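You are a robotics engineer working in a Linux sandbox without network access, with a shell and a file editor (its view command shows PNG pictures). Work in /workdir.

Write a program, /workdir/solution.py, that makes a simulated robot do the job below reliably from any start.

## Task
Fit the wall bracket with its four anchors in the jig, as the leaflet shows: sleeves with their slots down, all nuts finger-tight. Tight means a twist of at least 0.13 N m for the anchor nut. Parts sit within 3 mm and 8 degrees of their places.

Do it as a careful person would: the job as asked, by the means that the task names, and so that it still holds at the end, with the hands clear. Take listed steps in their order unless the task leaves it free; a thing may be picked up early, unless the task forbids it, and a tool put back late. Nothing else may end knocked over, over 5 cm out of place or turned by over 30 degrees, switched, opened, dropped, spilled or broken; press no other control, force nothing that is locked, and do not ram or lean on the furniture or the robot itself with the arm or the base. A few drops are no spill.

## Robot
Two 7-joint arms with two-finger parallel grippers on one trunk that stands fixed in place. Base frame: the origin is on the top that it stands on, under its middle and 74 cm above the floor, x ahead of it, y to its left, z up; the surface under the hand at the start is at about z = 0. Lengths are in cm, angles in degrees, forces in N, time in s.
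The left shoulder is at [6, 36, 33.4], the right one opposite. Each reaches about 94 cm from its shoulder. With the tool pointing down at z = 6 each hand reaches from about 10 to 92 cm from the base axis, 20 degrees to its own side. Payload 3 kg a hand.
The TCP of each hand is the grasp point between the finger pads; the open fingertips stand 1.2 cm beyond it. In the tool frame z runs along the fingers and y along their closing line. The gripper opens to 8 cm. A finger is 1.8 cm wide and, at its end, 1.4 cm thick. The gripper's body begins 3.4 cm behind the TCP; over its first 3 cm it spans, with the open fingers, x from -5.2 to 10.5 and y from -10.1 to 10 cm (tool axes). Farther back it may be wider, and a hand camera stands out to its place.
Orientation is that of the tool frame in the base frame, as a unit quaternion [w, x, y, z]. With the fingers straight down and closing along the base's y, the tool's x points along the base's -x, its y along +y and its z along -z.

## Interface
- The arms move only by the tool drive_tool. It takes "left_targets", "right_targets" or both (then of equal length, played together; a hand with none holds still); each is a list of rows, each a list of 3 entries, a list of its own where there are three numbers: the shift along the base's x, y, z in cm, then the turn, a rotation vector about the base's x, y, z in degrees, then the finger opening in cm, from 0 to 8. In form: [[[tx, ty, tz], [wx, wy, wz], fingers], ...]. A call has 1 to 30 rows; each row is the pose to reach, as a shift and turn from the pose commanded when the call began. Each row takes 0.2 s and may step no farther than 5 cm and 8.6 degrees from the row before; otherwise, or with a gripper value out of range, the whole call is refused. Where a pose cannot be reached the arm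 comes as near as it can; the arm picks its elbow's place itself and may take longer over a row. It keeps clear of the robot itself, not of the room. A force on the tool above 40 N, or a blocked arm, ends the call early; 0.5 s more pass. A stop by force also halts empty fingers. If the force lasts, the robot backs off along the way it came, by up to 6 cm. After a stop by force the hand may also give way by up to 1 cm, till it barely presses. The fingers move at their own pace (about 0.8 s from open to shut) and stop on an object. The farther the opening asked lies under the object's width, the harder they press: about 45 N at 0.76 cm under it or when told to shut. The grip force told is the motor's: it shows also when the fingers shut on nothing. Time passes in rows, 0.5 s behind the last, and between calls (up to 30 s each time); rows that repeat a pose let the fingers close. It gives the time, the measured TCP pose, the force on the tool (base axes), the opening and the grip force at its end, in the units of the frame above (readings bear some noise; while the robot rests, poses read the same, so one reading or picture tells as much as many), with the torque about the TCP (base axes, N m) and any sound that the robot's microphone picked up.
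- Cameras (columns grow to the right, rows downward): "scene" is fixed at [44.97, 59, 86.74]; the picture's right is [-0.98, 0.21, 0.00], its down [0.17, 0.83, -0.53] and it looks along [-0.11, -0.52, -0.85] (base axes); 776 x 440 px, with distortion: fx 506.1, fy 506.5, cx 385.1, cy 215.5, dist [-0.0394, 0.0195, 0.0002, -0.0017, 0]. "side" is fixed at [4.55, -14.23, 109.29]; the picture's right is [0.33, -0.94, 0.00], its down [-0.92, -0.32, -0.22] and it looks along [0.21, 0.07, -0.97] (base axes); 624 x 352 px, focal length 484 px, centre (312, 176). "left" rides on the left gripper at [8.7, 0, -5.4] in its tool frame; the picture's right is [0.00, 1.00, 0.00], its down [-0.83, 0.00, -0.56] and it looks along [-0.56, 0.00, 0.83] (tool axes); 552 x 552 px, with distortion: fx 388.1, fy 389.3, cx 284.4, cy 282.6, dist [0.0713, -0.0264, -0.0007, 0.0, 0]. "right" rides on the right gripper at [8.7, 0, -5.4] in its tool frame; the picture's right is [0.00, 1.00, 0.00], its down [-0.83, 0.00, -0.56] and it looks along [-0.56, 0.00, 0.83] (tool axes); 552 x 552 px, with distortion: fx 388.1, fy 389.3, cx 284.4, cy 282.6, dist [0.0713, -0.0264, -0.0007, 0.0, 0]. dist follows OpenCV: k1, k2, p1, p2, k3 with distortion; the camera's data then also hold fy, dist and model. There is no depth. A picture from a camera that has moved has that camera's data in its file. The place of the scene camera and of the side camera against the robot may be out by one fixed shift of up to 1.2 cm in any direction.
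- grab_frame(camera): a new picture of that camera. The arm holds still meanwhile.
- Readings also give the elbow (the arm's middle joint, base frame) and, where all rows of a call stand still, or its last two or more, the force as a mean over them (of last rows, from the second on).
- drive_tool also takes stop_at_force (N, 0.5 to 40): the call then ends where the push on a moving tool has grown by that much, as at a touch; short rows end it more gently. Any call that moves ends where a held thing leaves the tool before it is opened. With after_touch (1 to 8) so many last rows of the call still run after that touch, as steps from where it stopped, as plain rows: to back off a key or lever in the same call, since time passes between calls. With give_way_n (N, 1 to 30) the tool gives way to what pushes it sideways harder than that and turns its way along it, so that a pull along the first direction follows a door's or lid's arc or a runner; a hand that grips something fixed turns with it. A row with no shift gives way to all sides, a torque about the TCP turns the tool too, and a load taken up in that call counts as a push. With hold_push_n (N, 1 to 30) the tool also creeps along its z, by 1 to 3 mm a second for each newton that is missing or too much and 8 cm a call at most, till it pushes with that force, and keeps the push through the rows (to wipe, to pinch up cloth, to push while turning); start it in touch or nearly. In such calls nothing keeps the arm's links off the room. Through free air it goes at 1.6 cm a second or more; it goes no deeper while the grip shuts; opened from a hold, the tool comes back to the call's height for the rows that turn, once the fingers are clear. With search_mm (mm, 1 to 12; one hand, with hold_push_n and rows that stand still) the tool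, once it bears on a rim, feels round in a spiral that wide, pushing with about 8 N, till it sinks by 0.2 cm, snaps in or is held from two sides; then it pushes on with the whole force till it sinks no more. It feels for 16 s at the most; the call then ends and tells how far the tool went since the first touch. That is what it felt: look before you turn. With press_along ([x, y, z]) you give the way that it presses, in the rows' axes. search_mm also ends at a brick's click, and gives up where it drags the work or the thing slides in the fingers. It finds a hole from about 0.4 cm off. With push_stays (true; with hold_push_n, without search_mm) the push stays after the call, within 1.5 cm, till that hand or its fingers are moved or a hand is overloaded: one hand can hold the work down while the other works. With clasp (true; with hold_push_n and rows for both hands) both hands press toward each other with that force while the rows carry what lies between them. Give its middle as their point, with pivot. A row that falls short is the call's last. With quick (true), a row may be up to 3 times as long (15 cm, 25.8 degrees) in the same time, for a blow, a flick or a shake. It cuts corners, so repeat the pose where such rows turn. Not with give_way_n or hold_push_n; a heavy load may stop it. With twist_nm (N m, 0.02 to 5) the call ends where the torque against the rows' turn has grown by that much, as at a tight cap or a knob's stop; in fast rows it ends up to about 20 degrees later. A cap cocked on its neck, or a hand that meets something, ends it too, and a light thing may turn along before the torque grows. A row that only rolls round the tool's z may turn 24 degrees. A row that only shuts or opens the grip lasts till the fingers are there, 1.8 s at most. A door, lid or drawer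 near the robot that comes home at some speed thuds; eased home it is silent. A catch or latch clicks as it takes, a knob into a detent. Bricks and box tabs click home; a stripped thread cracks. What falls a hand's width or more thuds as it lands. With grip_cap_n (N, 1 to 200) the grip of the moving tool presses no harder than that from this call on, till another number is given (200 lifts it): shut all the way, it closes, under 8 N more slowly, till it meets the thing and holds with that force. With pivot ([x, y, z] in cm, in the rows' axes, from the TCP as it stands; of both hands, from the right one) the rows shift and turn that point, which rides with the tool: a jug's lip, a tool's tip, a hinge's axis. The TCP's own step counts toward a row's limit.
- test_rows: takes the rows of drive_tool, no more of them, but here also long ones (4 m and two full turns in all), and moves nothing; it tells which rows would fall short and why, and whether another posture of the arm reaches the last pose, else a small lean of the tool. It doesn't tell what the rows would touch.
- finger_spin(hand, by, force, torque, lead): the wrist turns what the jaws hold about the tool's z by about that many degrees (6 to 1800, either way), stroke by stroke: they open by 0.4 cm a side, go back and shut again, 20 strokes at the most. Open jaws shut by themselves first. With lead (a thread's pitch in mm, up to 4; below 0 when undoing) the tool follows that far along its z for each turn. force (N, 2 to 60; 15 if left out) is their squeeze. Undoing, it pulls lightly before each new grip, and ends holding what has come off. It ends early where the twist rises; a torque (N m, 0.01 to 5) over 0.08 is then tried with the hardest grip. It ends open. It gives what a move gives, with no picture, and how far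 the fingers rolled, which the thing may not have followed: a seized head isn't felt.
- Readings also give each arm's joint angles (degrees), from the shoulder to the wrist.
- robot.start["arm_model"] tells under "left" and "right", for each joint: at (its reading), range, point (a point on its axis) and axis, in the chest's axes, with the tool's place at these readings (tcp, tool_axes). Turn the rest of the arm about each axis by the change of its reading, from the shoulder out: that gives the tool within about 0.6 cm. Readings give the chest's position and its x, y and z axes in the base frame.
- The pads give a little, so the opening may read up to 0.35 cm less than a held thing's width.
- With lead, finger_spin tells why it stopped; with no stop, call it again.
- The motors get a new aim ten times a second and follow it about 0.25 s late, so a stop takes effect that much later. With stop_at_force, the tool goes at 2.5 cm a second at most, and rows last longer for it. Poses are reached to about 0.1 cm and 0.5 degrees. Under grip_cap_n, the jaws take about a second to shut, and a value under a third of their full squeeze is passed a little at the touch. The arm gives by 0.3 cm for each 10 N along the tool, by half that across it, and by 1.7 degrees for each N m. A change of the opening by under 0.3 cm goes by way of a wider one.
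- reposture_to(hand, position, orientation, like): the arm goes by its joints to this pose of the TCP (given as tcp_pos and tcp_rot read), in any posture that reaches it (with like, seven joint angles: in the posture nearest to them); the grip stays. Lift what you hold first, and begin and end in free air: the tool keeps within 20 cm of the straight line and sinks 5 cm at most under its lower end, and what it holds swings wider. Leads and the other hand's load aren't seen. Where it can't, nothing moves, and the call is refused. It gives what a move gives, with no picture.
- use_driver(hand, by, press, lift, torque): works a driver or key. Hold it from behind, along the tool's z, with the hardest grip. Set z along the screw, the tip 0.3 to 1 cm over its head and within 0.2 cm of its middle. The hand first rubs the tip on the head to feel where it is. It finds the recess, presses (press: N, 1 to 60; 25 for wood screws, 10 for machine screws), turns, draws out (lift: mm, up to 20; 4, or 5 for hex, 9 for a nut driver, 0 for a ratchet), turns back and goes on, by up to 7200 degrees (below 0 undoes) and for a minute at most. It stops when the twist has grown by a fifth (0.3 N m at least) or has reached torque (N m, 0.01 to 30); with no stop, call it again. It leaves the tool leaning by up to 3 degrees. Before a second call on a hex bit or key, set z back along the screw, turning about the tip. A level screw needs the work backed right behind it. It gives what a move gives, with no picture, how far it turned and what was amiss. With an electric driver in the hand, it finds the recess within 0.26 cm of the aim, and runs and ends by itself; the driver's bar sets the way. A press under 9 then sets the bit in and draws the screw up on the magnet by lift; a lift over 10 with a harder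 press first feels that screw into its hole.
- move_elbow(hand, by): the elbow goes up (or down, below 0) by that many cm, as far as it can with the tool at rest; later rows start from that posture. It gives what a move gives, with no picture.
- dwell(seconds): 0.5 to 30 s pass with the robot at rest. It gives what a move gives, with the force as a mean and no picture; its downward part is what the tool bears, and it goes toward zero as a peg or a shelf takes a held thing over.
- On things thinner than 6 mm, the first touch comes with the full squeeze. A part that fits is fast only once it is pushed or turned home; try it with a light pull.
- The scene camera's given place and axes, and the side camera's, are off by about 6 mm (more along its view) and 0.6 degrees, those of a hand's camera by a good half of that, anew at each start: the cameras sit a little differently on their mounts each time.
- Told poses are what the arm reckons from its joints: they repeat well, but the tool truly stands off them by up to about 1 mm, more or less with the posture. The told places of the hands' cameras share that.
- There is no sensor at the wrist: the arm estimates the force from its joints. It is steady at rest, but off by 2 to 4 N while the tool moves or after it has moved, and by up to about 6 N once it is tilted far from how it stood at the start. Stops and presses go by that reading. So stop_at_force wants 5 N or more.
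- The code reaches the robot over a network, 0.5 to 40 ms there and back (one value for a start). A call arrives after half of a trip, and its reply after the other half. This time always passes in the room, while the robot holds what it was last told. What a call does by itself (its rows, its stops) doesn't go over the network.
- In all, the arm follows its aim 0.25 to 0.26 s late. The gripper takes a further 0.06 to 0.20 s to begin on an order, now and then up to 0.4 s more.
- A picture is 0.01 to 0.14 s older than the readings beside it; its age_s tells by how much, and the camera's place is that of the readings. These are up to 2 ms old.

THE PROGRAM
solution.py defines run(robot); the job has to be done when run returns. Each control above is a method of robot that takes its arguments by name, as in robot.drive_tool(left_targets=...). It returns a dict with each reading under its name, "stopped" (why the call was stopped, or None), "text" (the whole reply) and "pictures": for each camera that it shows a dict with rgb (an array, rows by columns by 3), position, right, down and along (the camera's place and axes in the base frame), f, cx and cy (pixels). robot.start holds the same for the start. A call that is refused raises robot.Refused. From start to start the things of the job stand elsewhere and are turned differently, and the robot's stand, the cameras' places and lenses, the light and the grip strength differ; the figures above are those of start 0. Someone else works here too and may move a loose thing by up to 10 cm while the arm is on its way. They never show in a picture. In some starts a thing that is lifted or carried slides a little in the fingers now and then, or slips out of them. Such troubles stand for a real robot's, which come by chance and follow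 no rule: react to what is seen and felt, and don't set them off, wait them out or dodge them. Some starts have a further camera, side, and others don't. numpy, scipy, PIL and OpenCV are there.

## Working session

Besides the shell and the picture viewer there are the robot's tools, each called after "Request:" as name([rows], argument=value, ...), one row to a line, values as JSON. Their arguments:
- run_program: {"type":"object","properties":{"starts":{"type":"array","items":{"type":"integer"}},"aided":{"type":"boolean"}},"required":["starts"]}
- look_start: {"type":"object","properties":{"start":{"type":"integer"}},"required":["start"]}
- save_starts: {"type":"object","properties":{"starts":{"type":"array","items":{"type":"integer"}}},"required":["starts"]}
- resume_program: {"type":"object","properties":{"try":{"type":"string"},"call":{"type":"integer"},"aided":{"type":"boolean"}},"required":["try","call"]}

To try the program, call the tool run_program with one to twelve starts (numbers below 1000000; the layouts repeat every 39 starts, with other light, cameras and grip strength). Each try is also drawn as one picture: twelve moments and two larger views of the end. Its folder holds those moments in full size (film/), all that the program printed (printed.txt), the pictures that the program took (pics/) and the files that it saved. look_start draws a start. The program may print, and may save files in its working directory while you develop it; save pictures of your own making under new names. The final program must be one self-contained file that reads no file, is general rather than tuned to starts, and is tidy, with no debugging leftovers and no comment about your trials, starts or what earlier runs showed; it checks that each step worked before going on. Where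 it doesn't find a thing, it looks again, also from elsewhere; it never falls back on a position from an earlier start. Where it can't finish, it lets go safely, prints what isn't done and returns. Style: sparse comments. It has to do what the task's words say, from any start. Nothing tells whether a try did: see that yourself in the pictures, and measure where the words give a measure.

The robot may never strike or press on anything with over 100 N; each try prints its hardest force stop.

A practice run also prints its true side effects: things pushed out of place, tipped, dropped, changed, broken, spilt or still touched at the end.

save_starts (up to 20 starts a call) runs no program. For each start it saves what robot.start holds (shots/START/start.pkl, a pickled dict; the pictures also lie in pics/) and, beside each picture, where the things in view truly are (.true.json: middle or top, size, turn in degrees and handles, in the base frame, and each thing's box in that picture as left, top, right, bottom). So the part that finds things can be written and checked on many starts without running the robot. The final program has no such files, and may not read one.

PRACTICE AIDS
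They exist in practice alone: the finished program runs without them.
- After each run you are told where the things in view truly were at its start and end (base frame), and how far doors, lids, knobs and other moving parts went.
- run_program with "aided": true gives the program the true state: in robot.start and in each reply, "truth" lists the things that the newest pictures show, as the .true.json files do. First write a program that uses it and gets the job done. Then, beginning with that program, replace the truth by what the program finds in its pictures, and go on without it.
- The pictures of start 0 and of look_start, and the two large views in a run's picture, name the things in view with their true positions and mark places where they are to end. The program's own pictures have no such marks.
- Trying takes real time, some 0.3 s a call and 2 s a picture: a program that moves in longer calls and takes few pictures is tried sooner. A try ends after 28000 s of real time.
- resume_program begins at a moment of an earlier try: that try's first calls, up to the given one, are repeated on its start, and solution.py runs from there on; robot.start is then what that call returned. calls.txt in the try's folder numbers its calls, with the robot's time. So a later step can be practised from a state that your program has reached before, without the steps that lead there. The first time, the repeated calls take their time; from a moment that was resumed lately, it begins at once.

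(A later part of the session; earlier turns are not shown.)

Request:
run_program(starts=[314,331,340,342,335,337,346,347,350,320,326,348], aided=true)

```text
start 314: the program ran to its end; ended at 2788 s after 1777 calls; force stops 0; side effects: none; picture: runs/020_start314/film.png
truly, at the start (base frame, cm): wall bracket middle [39.9, -21.5, 2.3], turned -94.0 degrees; anchor bolt middle [18.1, 22.7, 5.9], turned -96.0 degrees; slotted sleeve middle [28.9, 10.5, 3.0], turned -85.0 degrees; anchor washer middle [30.1, -21.3, 2.1], turned -92.0 degrees; anchor bolt middle [17.2, 17.7, 5.9], turned -79.0 degrees; slotted sleeve middle [22.7, 38.3, 3.0], turned 61.0 degrees; anchor washer middle [29.9, -26.3, 2.1], turned -92.0 degrees; anchor bolt middle [16.4, 12.8, 5.9], turned -112.0 degrees; slotted sleeve middle [32.5, -5.8, 4.2], turned -48.0 degrees; anchor washer middle [29.7, -31.3, 2.1], turned -92.0 degrees; anchor bolt middle [15.5, 7.9, 5.9], turned -67.0 degrees; slotted sleeve middle [37.6, 9.0, 3.0], turned -51.0 degrees; anchor washer middle [29.5, -36.3, 2.1], turned -92.0 degrees; anchor nut middle [19.5, -14.1, 0.5], turned -160.0 degrees; anchor nut middle [31.6, 5.0, 1.7], turned -3.0 degrees; anchor nut middle [33.2, 0.5, 1.7], turned 168.0 degrees
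truly, at the end (base frame, cm): wall bracket middle [31.9, -1.9, 11.1], turned -90.0 degrees; anchor bolt middle [28.8, -7.1, 5.9], turned -150.0 degrees; slotted sleeve middle [28.8, 3.2, 5.8], turned -106.0 degrees; anchor washer middle [35.2, 3.2, 9.3], turned -20.0 degrees; anchor bolt middle [28.8, 3.2, 5.9], turned -95.0 degrees; slotted sleeve middle [28.8, -7.2, 5.8], turned 81.0 degrees; anchor washer middle [35.2, -7.1, 9.3], turned -95.0 degrees; anchor bolt middle [35.2, -7.2, 5.9], turned -157.0 degrees; slotted sleeve middle [35.2, -7.2, 5.8], turned -134.0 degrees; anchor washer middle [28.7, 3.2, 9.3], turned -13.0 degrees; anchor bolt middle [35.2, 3.2, 5.9], turned -97.0 degrees; slotted sleeve middle [35.2, 3.2, 5.8], turned -53.0 degrees; anchor washer middle [28.8, -7.1, 9.3], turned -132.0 degrees; anchor nut middle [35.2, 3.2, 10.0], turned 70.0 degrees; anchor nut middle [35.2, -7.2, 10.0], turned -113.0 degrees; anchor nut middle [28.8, 3.2, 10.0], turned 8.0 degrees
Trying again: no hand can get at a nut
Trying again: no hand can get at a nut
Trying again: no hand can get at a nut
Trying again: no hand can get at a nut
Trying again: no hand can get at a nut
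Trying again: no hand can get at a nut
Trying again: no hand can get at a nut
Trying again: no hand can get at a nut
Trying again: no hand can get at a nut
Trying again: no hand can get at a nut
Trying again: no hand can get at a nut
Trying again: no hand can get at a nut
Trying again: no hand can get at a nut
Trying again: no hand can get at a nut
Trying again: no hand can get at a nut
b.prepare(); job.assemble()
                   ~~~~~~~~~~~~^^
  File "solution.py", line 2116, in assemble
    raise Trouble('the work makes no headway')
<run_path>.Trouble: the work makes no headway

Not done: 1 x nut not fitted; 4 x nut not tightened

start 331: the program ran to its end; ended at 2818 s after 2106 calls; force stops 0; side effects: none; picture: runs/020_start331/film.png
truly, at the start (base frame, cm): wall bracket middle [42.3, -43.3, 2.3], turned -65.0 degrees; anchor bolt middle [19.6, 20.8, 5.9], turned -118.0 degrees; slotted sleeve middle [32.2, -6.7, 4.2], turned 56.0 degrees; anchor washer middle [22.9, -32.2, 2.1], turned -86.0 degrees; anchor bolt middle [17.0, 16.6, 5.9], turned -101.0 degrees; slotted sleeve middle [26.2, 0.1, 3.0], turned -127.0 degrees; anchor washer middle [23.3, -37.2, 2.1], turned -86.0 degrees; anchor bolt middle [14.3, 12.4, 5.9], turned -134.0 degrees; slotted sleeve middle [20.5, -4.1, 3.0], turned 6.0 degrees; anchor washer middle [23.6, -42.2, 2.1], turned -86.0 degrees; anchor bolt middle [11.6, 8.2, 5.9], turned -89.0 degrees; slotted sleeve middle [16.9, -3.5, 3.0], turned 45.0 degrees; anchor washer middle [24.0, -47.1, 2.1], turned -86.0 degrees; anchor nut middle [32.8, -14.8, 1.7], turned 148.0 degrees; anchor nut middle [22.1, -10.5, 0.5], turned 123.0 degrees; anchor nut middle [17.4, -13.2, 0.5], turned -153.0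 degrees
truly, at the end (base frame, cm): wall bracket middle [32.0, -12.0, 11.1], turned -91.0 degrees; anchor bolt middle [28.8, -17.2, 5.9], turned -97.0 degrees; slotted sleeve middle [35.3, -6.8, 5.8], turned 35.0 degrees; anchor washer middle [28.8, -17.2, 9.3], turned 154.0 degrees; anchor bolt middle [35.2, -6.8, 5.9], turned -157.0 degrees; slotted sleeve middle [35.2, -17.2, 5.8], turned -113.0 degrees; anchor washer middle [28.8, -6.8, 9.3], turned -95.0 degrees; anchor bolt middle [35.2, -17.2, 5.9], turned -157.0 degrees; slotted sleeve middle [28.8, -6.8, 5.8], turned 38.0 degrees; anchor washer middle [35.2, -17.2, 9.3], turned -7.0 degrees; anchor bolt middle [28.8, -6.8, 5.9], turned -97.0 degrees; slotted sleeve middle [28.8, -17.2, 5.8], turned 60.0 degrees; anchor washer middle [35.3, -6.8, 9.3], turned 131.0 degrees; anchor nut middle [35.2, -6.8, 10.0], turned -166.0 degrees; anchor nut middle [28.8, -17.2, 10.0], turned 76.0 degrees; anchor nut middle [35.2, -17.2, 10.0], turned -148.0 degrees
Trying again: a sleeve slipped out of the fingers
Trying again: the fingers met something on the way to a nut
Trying again: the fingers met something on the way to a nut
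Trying again: the fingers met something on the way to a nut
Trying again: the fingers met something on the way to a nut
Trying again: a washer cannot be brought to its place as it is held
Trying again: a washer slipped out of the fingers
Trying again: a washer slipped out of the fingers
Trying again: a nut is no longer where it was
b.prepare(); job.assemble()
                   ~~~~~~~~~~~~^^
  File "solution.py", line 2116, in assemble
    raise Trouble('the work makes no headway')
<run_path>.Trouble: the work makes no headway

Not done: 2 x nut not tightened

start 340: the program ran to its end; ended at 1361 s after 936 calls; force stops 0; side effects: none; picture: runs/020_start340/film.png
truly, at the start (base frame, cm): wall bracket middle [42.7, -15.8, 2.3], turned -88.0 degrees; anchor bolt middle [25.1, 51.1, 5.9], turned -82.0 degrees; slotted sleeve middle [48.3, 28.0, 3.0], turned -9.0 degrees; anchor washer middle [23.6, 2.2, 2.1], turned -114.0 degrees; anchor bolt middle [25.4, 46.1, 5.9], turned -65.0 degrees; slotted sleeve middle [47.9, 14.7, 3.0], turned -16.0 degrees; anchor washer middle [21.6, -2.3, 2.1], turned -114.0 degrees; anchor bolt middle [25.8, 41.1, 5.9], turned -98.0 degrees; slotted sleeve middle [18.6, 36.3, 3.0], turned 62.0 degrees; anchor washer middle [19.6, -6.9, 2.1], turned -114.0 degrees; anchor bolt middle [26.1, 36.2, 5.9], turned -53.0 degrees; slotted sleeve middle [17.7, 32.7, 3.0], turned 33.0 degrees; anchor washer middle [17.5, -11.5, 2.1], turned -114.0 degrees; anchor nut middle [33.3, -0.6, 0.5], turned 5.0 degrees; anchor nut middle [44.7, 21.4, 0.5], turned 33.0 degrees; anchor nut middle [16.2, 23.9, 0.5], turned 101.0 degrees
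truly, at the end (base frame, cm): wall bracket middle [31.9, 18.0, 11.1], turned 89.0 degrees; anchor bolt middle [28.8, 12.8, 5.9], turned 143.0 degrees; slotted sleeve middle [35.2, 12.8, 5.8], turned 6.0 degrees; anchor washer middle [35.2, 23.2, 9.3], turned -119.0 degrees; anchor bolt middle [28.8, 23.2, 5.9], turned -37.0 degrees; slotted sleeve middle [35.2, 23.2, 5.8], turned 16.0 degrees; anchor washer middle [35.2, 12.8, 9.3], turned -75.0 degrees; anchor bolt middle [35.2, 12.8, 5.9], turned -97.0 degrees; slotted sleeve middle [28.8, 23.2, 5.8], turned -19.0 degrees; anchor washer middle [28.8, 23.2, 9.3], turned -96.0 degrees; anchor bolt middle [35.2, 23.2, 5.9], turned -37.0 degrees; slotted sleeve middle [28.8, 12.8, 5.8], turned -115.0 degrees; anchor washer middle [28.8, 12.8, 9.3], turned -116.0 degrees; anchor nut middle [35.2, 23.2, 10.0], turned -125.0 degrees; anchor nut middle [28.8, 23.2, 10.0], turned 90.0 degrees; anchor nut middle [28.8, 12.8, 10.0], turned -126.0 degrees
done

start 342: the program ran to its end; ended at 1697 s after 1169 calls; force stops 1, the hardest at 40 N; side effects: none; picture: runs/020_start342/film.png
truly, at the start (base frame, cm): wall bracket middle [42.3, -25.7, 2.3], turned 4.0 degrees; anchor bolt middle [15.3, 14.3, 5.9], turned -92.0 degrees; slotted sleeve middle [34.5, 1.2, 3.0], turned -161.0 degrees; anchor washer middle [23.4, -31.9, 2.1], turned -84.0 degrees; anchor bolt middle [14.7, 9.3, 5.9], turned -75.0 degrees; slotted sleeve middle [30.1, -14.2, 4.2], turned -114.0 degrees; anchor washer middle [23.9, -36.9, 2.1], turned -84.0 degrees; anchor bolt middle [14.2, 4.3, 5.9], turned -108.0 degrees; slotted sleeve middle [30.9, 7.6, 3.0], turned -105.0 degrees; anchor washer middle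 [24.4, -41.9, 2.1], turned -84.0 degrees; anchor bolt middle [13.7, -0.6, 5.9], turned -63.0 degrees; slotted sleeve middle [46.8, 6.9, 3.0], turned 33.0 degrees; anchor washer middle [24.9, -46.8, 2.1], turned -84.0 degrees; anchor nut middle [44.6, -42.0, 0.5], turned 91.0 degrees; anchor nut middle [16.2, -25.2, 0.5], turned 120.0 degrees; anchor nut middle [40.2, -39.6, 0.5], turned 31.0 degrees
truly, at the end (base frame, cm): wall bracket middle [42.3, -25.7, 2.3], turned 4.0 degrees; anchor bolt middle [35.2, -17.2, 5.9], turned -150.0 degrees; slotted sleeve middle [34.5, 1.2, 3.0], turned -161.0 degrees; anchor washer middle [23.4, -31.9, 2.1], turned -84.0 degrees; anchor bolt middle [28.8, -6.8, 5.9], turned 26.0 degrees; slotted sleeve middle [46.1, -2.0, 3.0], turned -107.0 degrees; anchor washer middle [23.9, -36.9, 2.1], turned -84.0 degrees; anchor bolt middle [29.0, -11.4, 2.0], turned -136.0 degrees; slotted sleeve middle [30.9, 7.6, 3.0], turned -105.0 degrees; anchor washer middle [24.4, -41.9, 2.1], turned -84.0 degrees; anchor bolt middle [35.2, -6.8, 5.9], turned -30.0 degrees; slotted sleeve middle [46.8, 6.9, 3.0], turned 33.0 degrees; anchor washer middle [24.9, -46.8, 2.1], turned -84.0 degrees; anchor nut middle [44.6, -42.0, 0.5], turned 91.0 degrees; anchor nut middle [44.1, 16.0, 0.5], turned 150.0 degrees; anchor nut middle [40.2, -39.6, 0.5], turned 31.0 degrees
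Trying again: a bolt slipped out of the fingers
Trying again: a bolt did not go into its place
Trying again: a bolt did not go into its place
Trying again: a bolt is not in its place
Trying again: no hand can get at a bolt
Trying again: no hand can get at a bolt
Trying again: no hand can get at a bolt
Trying again: no hand can get at a bolt
Trying again: no hand can get at a bolt
Trying again: no hand can get at a bolt
Trying again: no hand can get at a bolt
Trying again: no hand can get at a bolt
Trying again: no hand can get at a bolt
Trying again: no hand can get at a bolt
Trying again: no hand can get at a bolt
Trying again: no hand can get at a bolt
Trying again: no hand can get at a bolt
Trying again: no hand can get at a bolt
Trying again: no hand can get at a bolt
Trying again: no hand can get at a bolt
                                       ~~~~~~~~^^^^^^^^^^^^
  File "solution.py", line 2074, in advance
    raise Trouble(f'no hand can get at a {kind}')
<run_path>.Trouble: no hand can get at a bolt

Not done: 1 x bolt not fitted; 4 x sleeve not fitted; 1 x bracket not fitted; 4 x washer not fitted; 4 x nut not fitted; 4 x nut not tightened

start 335: the program ran to its end; ended at 1126 s after 758 calls; force stops 0; side effects: none; picture: runs/020_start335/film.png
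truly, at the start (base frame, cm): wall bracket middle [42.0, -5.9, 2.3], turned -179.0 degrees; anchor bolt middle [26.7, 38.8, 5.9], turned -122.0 degrees; slotted sleeve middle [44.6, 14.4, 3.0], turned -47.0 degrees; anchor washer middle [29.4, -10.6, 2.1], turned -90.0 degrees; anchor bolt middle [23.8, 34.8, 5.9], turned -105.0 degrees; slotted sleeve middle [42.4, 6.7, 3.0], turned -11.0 degrees; anchor washer middle [29.4, -15.6, 2.1], turned -90.0 degrees; anchor bolt middle [20.8, 30.8, 5.9], turned -138.0 degrees; slotted sleeve middle [26.9, 18.8, 3.0], turned 41.0 degrees; anchor washer middle [29.4, -20.6, 2.1], turned -90.0 degrees; anchor bolt middle [17.8, 26.7, 5.9], turned -93.0 degrees; slotted sleeve middle [32.6, 15.2, 4.2], turned 109.0 degrees; anchor washer middle [29.5, -25.6, 2.1], turned -90.0 degrees; anchor nut middle [14.8, 2.5, 0.5], turned -36.0 degrees; anchor nut middle [39.1, -18.1, 0.5], turned 152.0 degrees; anchor nut middle [17.6, 11.4, 0.5], turned 145.0 degrees
truly, at the end (base frame, cm): wall bracket middle [32.0, 8.0, 11.1], turned -90.0 degrees; anchor bolt middle [35.2, 13.2, 5.9], turned -97.0 degrees; slotted sleeve middle [35.2, 2.8, 5.8], turned -29.0 degrees; anchor washer middle [35.2, 13.2, 9.3], turned -110.0 degrees; anchor bolt middle [35.2, 2.8, 5.9], turned -97.0 degrees; slotted sleeve middle [35.1, 13.2, 5.8], turned 4.0 degrees; anchor washer middle [35.2, 2.8, 9.3], turned -69.0 degrees; anchor bolt middle [28.8, 13.2, 5.9], turned -157.0 degrees; slotted sleeve middle [28.7, 2.8, 5.8], turned 79.0 degrees; anchor washer middle [28.8, 13.2, 9.3], turned -71.0 degrees; anchor bolt middle [28.8, 2.8, 5.9], turned -95.0 degrees; slotted sleeve middle [28.8, 13.2, 5.8], turned 80.0 degrees; anchor washer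 middle [28.7, 2.8, 9.3], turned -109.0 degrees; anchor nut middle [28.8, 13.2, 10.0], turned 48.0 degrees; anchor nut middle [35.2, 13.2, 10.0], turned -27.0 degrees; anchor nut middle [35.2, 2.8, 10.0], turned 30.0 degrees
done

start 337: the program ran to its end; ended at 1461 s after 993 calls; force stops 0; side effects: none; picture: runs/020_start337/film.png
truly, at the start (base frame, cm): wall bracket middle [43.2, -7.3, 2.3], turned -88.0 degrees; anchor bolt middle [28.6, 45.7, 5.9], turned -90.0 degrees; slotted sleeve middle [20.8, 39.7, 3.0], turned -4.0 degrees; anchor washer middle [17.1, 7.8, 2.1], turned -88.0 degrees; anchor bolt middle [28.2, 40.8, 5.9], turned -73.0 degrees; slotted sleeve middle [42.9, 10.8, 3.0], turned -19.0 degrees; anchor washer middle [17.3, 2.8, 2.1], turned -88.0 degrees; anchor bolt middle [27.8, 35.8, 5.9], turned -106.0 degrees; slotted sleeve middle [21.3, 17.0, 3.0], turned -22.0 degrees; anchor washer middle [17.5, -2.2, 2.1], turned -88.0 degrees; anchor bolt middle [27.5, 30.8, 5.9], turned -61.0 degrees; slotted sleeve middle [35.4, 51.3, 3.0], turned -23.0 degrees; anchor washer middle [17.7, -7.2, 2.1], turned -88.0 degrees; anchor nut middle [41.4, 26.5, 0.5], turned -156.0 degrees; anchor nut middle [44.6, 6.3, 0.5], turned 86.0 degrees; anchor nut middle [27.7, -12.2, 0.5], turned 152.0 degrees
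truly, at the end (base frame, cm): wall bracket middle [32.1, 13.0, 11.1], turned -90.0 degrees; anchor bolt middle [28.8, 7.8, 5.9], turned -157.0 degrees; slotted sleeve middle [28.8, 7.8, 5.8], turned -30.0 degrees; anchor washer middle [28.8, 7.8, 9.3], turned -106.0 degrees; anchor bolt middle [28.8, 18.2, 5.9], turned -96.0 degrees; slotted sleeve middle [35.2, 7.8, 5.8], turned -3.0 degrees; anchor washer middle [28.8, 18.2, 9.3], turned -65.0 degrees; anchor bolt middle [35.2, 7.8, 5.9], turned -156.0 degrees; slotted sleeve middle [35.2, 18.2, 5.8], turned -29.0 degrees; anchor washer middle [35.2, 18.2, 9.3], turned -108.0 degrees; anchor bolt middle [35.2, 18.2, 5.9], turned -97.0 degrees; slotted sleeve middle [28.8, 18.2, 5.8], turned 13.0 degrees; anchor washer middle [35.2, 7.8, 9.3], turned -69.0 degrees; anchor nut middle [35.2, 7.8, 10.0], turned 70.0 degrees; anchor nut middle [28.8, 7.8, 10.0], turned -31.0 degrees; anchor nut middle [28.8, 18.2, 10.0], turned -128.0 degrees
Trying again: a bolt slipped out of the fingers
Trying again: a bolt is no longer where it was
Trying again: a bolt is no longer where it was
Trying again: a nut slipped out of the fingers
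done

start 346: the program ran to its end; ended at 1229 s after 854 calls; force stops 0; side effects: none; picture: runs/020_start346/film.png
truly, at the start (base frame, cm): wall bracket middle [39.1, -33.2, 2.3], turned 85.0 degrees; anchor bolt middle [10.6, 21.8, 5.9], turned -77.0 degrees; slotted sleeve middle [30.2, 37.5, 3.0], turned 157.0 degrees; anchor washer middle [28.2, -20.6, 2.1], turned -89.0 degrees; anchor bolt middle [11.4, 16.8, 5.9], turned -60.0 degrees; slotted sleeve middle [36.0, 21.8, 4.2], turned 1.0 degrees; anchor washer middle [28.3, -25.6, 2.1], turned -89.0 degrees; anchor bolt middle [12.2, 11.9, 5.9], turned -93.0 degrees; slotted sleeve middle [41.6, 2.0, 3.0], turned -118.0 degrees; anchor washer middle [28.4, -30.6, 2.1], turned -89.0 degrees; anchor bolt middle [13.0, 7.0, 5.9], turned -48.0 degrees; slotted sleeve middle [23.1, 10.6, 3.0], turned -5.0 degrees; anchor washer middle [28.6, -35.6, 2.1], turned -89.0 degrees; anchor nut middle [36.3, 10.2, 0.5], turned -170.0 degrees; anchor nut middle [47.2, -4.0, 0.5], turned -137.0 degrees; anchor nut middle [32.2, 0.9, 1.7], turned 114.0 degrees
truly, at the end (base frame, cm): wall bracket middle [31.9, -2.1, 11.1], turned 90.0 degrees; anchor bolt middle [28.8, -7.2, 5.9], turned -95.0 degrees; slotted sleeve middle [28.8, -7.2, 5.8], turned 36.0 degrees; anchor washer middle [35.2, 3.2, 9.3], turned -90.0 degrees; anchor bolt middle [28.8, 3.2, 5.9], turned -97.0 degrees; slotted sleeve middle [35.2, -7.2, 5.8], turned -44.0 degrees; anchor washer middle [35.2, -7.3, 9.3], turned -69.0 degrees; anchor bolt middle [35.2, 3.2, 5.9], turned -157.0 degrees; slotted sleeve middle [28.8, 3.2, 5.8], turned -83.0 degrees; anchor washer middle [28.7, 3.2, 9.3], turned -130.0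 degrees; anchor bolt middle [35.2, -7.2, 5.9], turned -97.0 degrees; slotted sleeve middle [35.2, 3.2, 5.8], turned 29.0 degrees; anchor washer middle [28.7, -7.2, 9.3], turned -111.0 degrees; anchor nut middle [35.2, -7.2, 10.0], turned 33.0 degrees; anchor nut middle [28.8, 3.2, 10.0], turned -86.0 degrees; anchor nut middle [35.2, 3.2, 10.0], turned -148.0 degrees
Trying again: the fingers met something on the way to a nut
Trying again: the fingers met something on the way to a nut
done

start 347: the program ran to its end; ended at 1320 s after 881 calls; force stops 0; side effects: none; picture: runs/020_start347/film.png
truly, at the start (base frame, cm): wall bracket middle [47.1, -11.7, 2.3], turned 49.0 degrees; anchor bolt middle [25.4, 50.8, 5.9], turned -92.0 degrees; slotted sleeve middle [16.5, 48.0, 3.0], turned -126.0 degrees; anchor washer middle [29.5, -2.7, 2.1], turned -89.0 degrees; anchor bolt middle [24.9, 45.8, 5.9], turned -75.0 degrees; slotted sleeve middle [24.6, 18.0, 3.0], turned 113.0 degrees; anchor washer middle [29.6, -7.7, 2.1], turned -89.0 degrees; anchor bolt middle [24.4, 40.8, 5.9], turned -108.0 degrees; slotted sleeve middle [32.1, 9.6, 4.2], turned -131.0 degrees; anchor washer middle [29.7, -12.7, 2.1], turned -89.0 degrees; anchor bolt middle [23.8, 35.9, 5.9], turned -63.0 degrees; slotted sleeve middle [42.5, 39.5, 3.0], turned -137.0 degrees; anchor washer middle [29.8, -17.7, 2.1], turned -89.0 degrees; anchor nut middle [21.1, 13.4, 0.5], turned 162.0 degrees; anchor nut middle [37.8, 1.7, 0.5], turned -110.0 degrees; anchor nut middle [8.7, -10.8, 0.5], turned 91.0 degrees
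truly, at the end (base frame, cm): wall bracket middle [31.9, 18.0, 11.1], turned 90.0 degrees; anchor bolt middle [28.8, 12.8, 5.9], turned -156.0 degrees; slotted sleeve middle [28.8, 12.8, 5.8], turned 53.0 degrees; anchor washer middle [35.2, 23.2, 9.3], turned -69.0 degrees; anchor bolt middle [28.8, 23.2, 5.9], turned -157.0 degrees; slotted sleeve middle [28.8, 23.2, 5.8], turned 144.0 degrees; anchor washer middle [35.2, 12.8, 9.3], turned -110.0 degrees; anchor bolt middle [35.2, 12.8, 5.9], turned -97.0 degrees; slotted sleeve middle [35.2, 23.2, 5.8], turned -138.0 degrees; anchor washer middle [28.8, 23.2, 9.3], turned -50.0 degrees; anchor bolt middle [35.2, 23.2, 5.9], turned -37.0 degrees; slotted sleeve middle [35.2, 12.8, 5.8], turned -144.0 degrees; anchor washer middle [28.7, 12.8, 9.3], turned -169.0 degrees; anchor nut middle [28.8, 23.2, 10.0], turned 48.0 degrees; anchor nut middle [35.2, 23.2, 10.0], turned 48.0 degrees; anchor nut middle [28.8, 12.8, 10.0], turned -70.0 degrees
done

start 350: the program ran to its end; ended at 1500 s after 1014 calls; force stops 0; side effects: none; picture: runs/020_start350/film.png
truly, at the start (base frame, cm): wall bracket middle [41.1, -17.4, 2.3], turned -73.0 degrees; anchor bolt middle [27.6, 52.0, 5.9], turned -91.0 degrees; slotted sleeve middle [20.2, 31.0, 3.0], turned 88.0 degrees; anchor washer middle [28.2, 2.5, 2.1], turned -91.0 degrees; anchor bolt middle [27.2, 47.0, 5.9], turned -74.0 degrees; slotted sleeve middle [43.8, 37.5, 3.0], turned 149.0 degrees; anchor washer middle [28.1, -2.5, 2.1], turned -91.0 degrees; anchor bolt middle [26.8, 42.0, 5.9], turned -107.0 degrees; slotted sleeve middle [42.0, 12.1, 3.0], turned 161.0 degrees; anchor washer middle [28.0, -7.5, 2.1],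 turned -91.0 degrees; anchor bolt middle [26.4, 37.0, 5.9], turned -62.0 degrees; slotted sleeve middle [19.3, 34.6, 3.0], turned -103.0 degrees; anchor washer middle [28.0, -12.5, 2.1], turned -91.0 degrees; anchor nut middle [16.8, 22.6, 0.5], turned 88.0 degrees; anchor nut middle [16.6, 4.3, 0.5], turned 139.0 degrees; anchor nut middle [23.9, -24.7, 0.5], turned -153.0 degrees
truly, at the end (base frame, cm): wall bracket middle [32.1, 18.0, 11.1], turned -90.0 degrees; anchor bolt middle [28.8, 12.8, 5.9], turned -157.0 degrees; slotted sleeve middle [35.2, 12.8, 5.8], turned -59.0 degrees; anchor washer middle [35.2, 12.8, 9.3], turned -111.0 degrees; anchor bolt middle [28.8, 23.2, 5.9], turned -97.0 degrees; slotted sleeve middle [28.8, 12.8, 5.8], turned 42.0 degrees; anchor washer middle [35.2, 23.2, 9.3], turned -113.0 degrees; anchor bolt middle [35.2, 12.8, 5.9], turned -157.0 degrees; slotted sleeve middle [35.2, 23.2, 5.8], turned 136.0 degrees; anchor washer middle [28.8, 23.2, 9.3], turned -52.0 degrees; anchor bolt middle [35.2, 23.2, 5.9], turned -97.0 degrees; slotted sleeve middle [28.8, 23.2, 5.8], turned -18.0 degrees; anchor washer middle [28.8, 12.8, 9.3], turned -91.0 degrees; anchor nut middle [28.8, 23.2, 10.0], turned -129.0 degrees; anchor nut middle [35.2, 12.8, 10.0], turned -104.0 degrees; anchor nut middle [28.8, 12.8, 10.0], turned 172.0 degrees
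Trying again: a sleeve cannot be brought to its place as it is held
Trying again: a sleeve cannot be brought to its place as it is held
Trying again: a bracket is not in its place
Trying again: a nut is no longer where it was
done

start 320: the program ran to its end; ended at 1341 s after 910 calls; force stops 0; side effects: none; picture: runs/020_start320/film.png
truly, at the start (base frame, cm): wall bracket middle [43.7, -0.7, 2.3], turned -93.0 degrees; anchor bolt middle [24.1, 49.1, 5.9], turned -75.0 degrees; slotted sleeve middle [39.7, 34.7, 3.0], turned 146.0 degrees; anchor washer middle [19.8, 3.1, 2.1], turned -76.0 degrees; anchor bolt middle [25.0, 44.2, 5.9], turned -58.0 degrees; slotted sleeve middle [45.3, 38.5, 3.0], turned 27.0 degrees; anchor washer middle [21.1, -1.7, 2.1], turned -76.0 degrees; anchor bolt middle [25.9, 39.3, 5.9], turned -91.0 degrees; slotted sleeve middle [43.0, 51.2, 3.0], turned -40.0 degrees; anchor washer middle [22.3, -6.6, 2.1], turned -76.0 degrees; anchor bolt middle [26.9, 34.4, 5.9], turned -46.0 degrees; slotted sleeve middle [16.3, 41.1, 3.0], turned 146.0 degrees; anchor washer middle [23.5, -11.4, 2.1], turned -76.0 degrees; anchor nut middle [15.7, -22.2, 0.5], turned -104.0 degrees; anchor nut middle [32.9, 3.0, 0.5], turned -10.0 degrees; anchor nut middle [13.8, 22.1, 0.5], turned 172.0 degrees
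truly, at the end (base frame, cm): wall bracket middle [32.0, 18.0, 11.1], turned -91.0 degrees; anchor bolt middle [28.8, 12.8, 5.9], turned 143.0 degrees; slotted sleeve middle [35.2, 23.2, 5.8], turned -178.0 degrees; anchor washer middle [35.2, 23.2, 9.3], turned -78.0 degrees; anchor bolt middle [28.8, 23.2, 5.9], turned -157.0 degrees; slotted sleeve middle [28.8, 23.2, 5.8], turned 42.0 degrees; anchor washer middle [35.2, 12.8, 9.3], turned -117.0 degrees; anchor bolt middle [35.2, 12.8, 5.9], turned -97.0 degrees; slotted sleeve middle [35.2, 12.8, 5.8], turned -5.0 degrees; anchor washer middle [28.8, 23.2, 9.3], turned -121.0 degrees; anchor bolt middle [35.2, 23.2, 5.9], turned -97.0 degrees; slotted sleeve middle [28.8, 12.8, 5.8], turned 40.0 degrees; anchor washer middle [28.7, 12.8, 9.3], turned -75.0 degrees; anchor nut middle [35.2, 12.8, 10.0], turned 92.0 degrees; anchor nut middle [35.2, 23.2, 10.0], turned 171.0 degrees; anchor nut middle [28.8, 23.2, 10.0], turned -10.0 degrees
done

start 326: the program ran to its end; ended at 1309 s after 879 calls; force stops 0; side effects: none; picture: runs/020_start326/film.png
truly, at the start (base frame, cm): wall bracket middle [41.1, -2.7, 2.3], turned -156.0 degrees; anchor bolt middle [25.3, 52.7, 5.9], turned -78.0 degrees; slotted sleeve middle [17.2, 46.6, 3.0], turned 60.0 degrees; anchor washer middle [20.6, -2.0, 2.1], turned -79.0 degrees; anchor bolt middle [26.0, 47.7, 5.9], turned -61.0 degrees; slotted sleeve middle [21.5, 28.6, 3.0], turned 173.0 degrees; anchor washer middle [21.5, -6.9, 2.1], turned -79.0 degrees; anchor bolt middle [26.7, 42.8, 5.9], turned -94.0 degrees; slotted sleeve middle [17.8, 55.6, 3.0], turned 169.0 degrees; anchor washer middle [22.4, -11.8, 2.1], turned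 -79.0 degrees; anchor bolt middle [27.3, 37.8, 5.9], turned -49.0 degrees; slotted sleeve middle [39.5, 17.9, 3.0], turned -116.0 degrees; anchor washer middle [23.4, -16.7, 2.1], turned -79.0 degrees; anchor nut middle [24.8, 25.7, 1.0], turned 85.0 degrees; anchor nut middle [15.1, 15.7, 0.5], turned -39.0 degrees; anchor nut middle [21.0, 16.6, 0.5], turned -56.0 degrees
truly, at the end (base frame, cm): wall bracket middle [32.1, 17.9, 11.1], turned -90.0 degrees; anchor bolt middle [28.8, 23.2, 5.9], turned -157.0 degrees; anchor washer middle [35.2, 23.1, 9.3], turned -121.0 degrees; anchor bolt middle [28.8, 12.8, 5.9], turned 143.0 degrees; slotted sleeve middle [35.2, 23.2, 5.8], turned 127.0 degrees; anchor washer middle [28.8, 23.2, 9.3], turned -119.0 degrees; anchor bolt middle [35.2, 12.8, 5.9], turned -157.0 degrees; slotted sleeve middle [28.8, 23.2, 5.8], turned 23.0 degrees; anchor washer middle [28.8, 12.8, 9.3], turned -101.0 degrees; anchor bolt middle [35.2, 23.2, 5.9], turned -97.0 degrees; slotted sleeve middle [35.2, 12.8, 5.8], turned -82.0 degrees; anchor washer middle [35.2, 12.8, 9.3], turned -61.0 degrees; anchor nut middle [35.2, 12.8, 10.0], turned -68.0 degrees; anchor nut middle [35.2, 23.2, 10.0], turned 111.0 degrees; anchor nut middle [28.8, 12.8, 10.0], turned -148.0 degrees; anchor nut middle [28.8, 23.2, 10.0], turned -144.0 degrees
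done

start 348: the program ran to its end; ended at 1360 s after 943 calls; force stops 0; side effects: none; picture: runs/020_start348/film.png
truly, at the start (base frame, cm): wall bracket middle [41.6, -32.4, 2.3], turned -13.0 degrees; anchor bolt middle [12.8, 21.3, 5.9], turned -51.0 degrees; slotted sleeve middle [22.0, -0.1, 3.0], turned 104.0 degrees; anchor washer middle [23.5, -32.0, 2.1], turned -73.0 degrees; anchor bolt middle [15.7, 17.2, 5.9], turned -34.0 degrees; slotted sleeve middle [35.8, 8.6, 0.8], turned 89.0 degrees; anchor washer middle [25.0, -36.8, 2.1], turned -73.0 degrees; anchor bolt middle [18.6, 13.2, 5.9], turned -67.0 degrees; slotted sleeve middle [42.1, 27.1, 3.0], turned -163.0 degrees; anchor washer middle [26.5, -41.5, 2.1], turned -73.0 degrees; anchor bolt middle [21.4, 9.1, 5.9], turned -22.0 degrees; slotted sleeve middle [27.7, -19.8, 4.2], turned 103.0 degrees; anchor washer middle [28.0, -46.3, 2.1], turned -73.0 degrees; anchor nut middle [29.8, -1.7, 1.0], turned 95.0 degrees; anchor nut middle [30.6, -11.7, 1.7], turned -93.0 degrees; anchor nut middle [19.0, -4.8, 0.5], turned -61.0 degrees
truly, at the end (base frame, cm): wall bracket middle [32.0, -12.1, 11.1], turned 89.0 degrees; anchor bolt middle [28.8, -17.2, 5.9], turned 25.0 degrees; slotted sleeve middle [35.2, -6.8, 5.8], turned 178.0 degrees; anchor washer middle [28.7, -17.2, 9.3], turned 3.0 degrees; anchor bolt middle [28.8, -6.8, 5.9], turned -97.0 degrees; slotted sleeve middle [28.8, -17.2, 5.8], turned -99.0 degrees; anchor washer middle [28.8, -6.8, 9.3], turned 44.0 degrees; anchor bolt middle [35.2, -17.2, 5.9], turned -97.0 degrees; slotted sleeve middle [28.8, -6.8, 5.8], turned 151.0 degrees; anchor washer middle [35.2, -17.2, 9.3], turned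 -175.0 degrees; anchor bolt middle [35.2, -6.8, 5.9], turned -37.0 degrees; slotted sleeve middle [35.2, -17.2, 5.8], turned 56.0 degrees; anchor washer middle [35.2, -6.8, 9.3], turned 64.0 degrees; anchor nut middle [28.8, -17.2, 10.0], turned -168.0 degrees; anchor nut middle [35.2, -17.2, 10.0], turned -90.0 degrees; anchor nut middle [28.8, -6.8, 10.0], turned 70.0 degrees
Trying again: a nut is no longer where it was
Trying again: no hand can get at a nut
done
```

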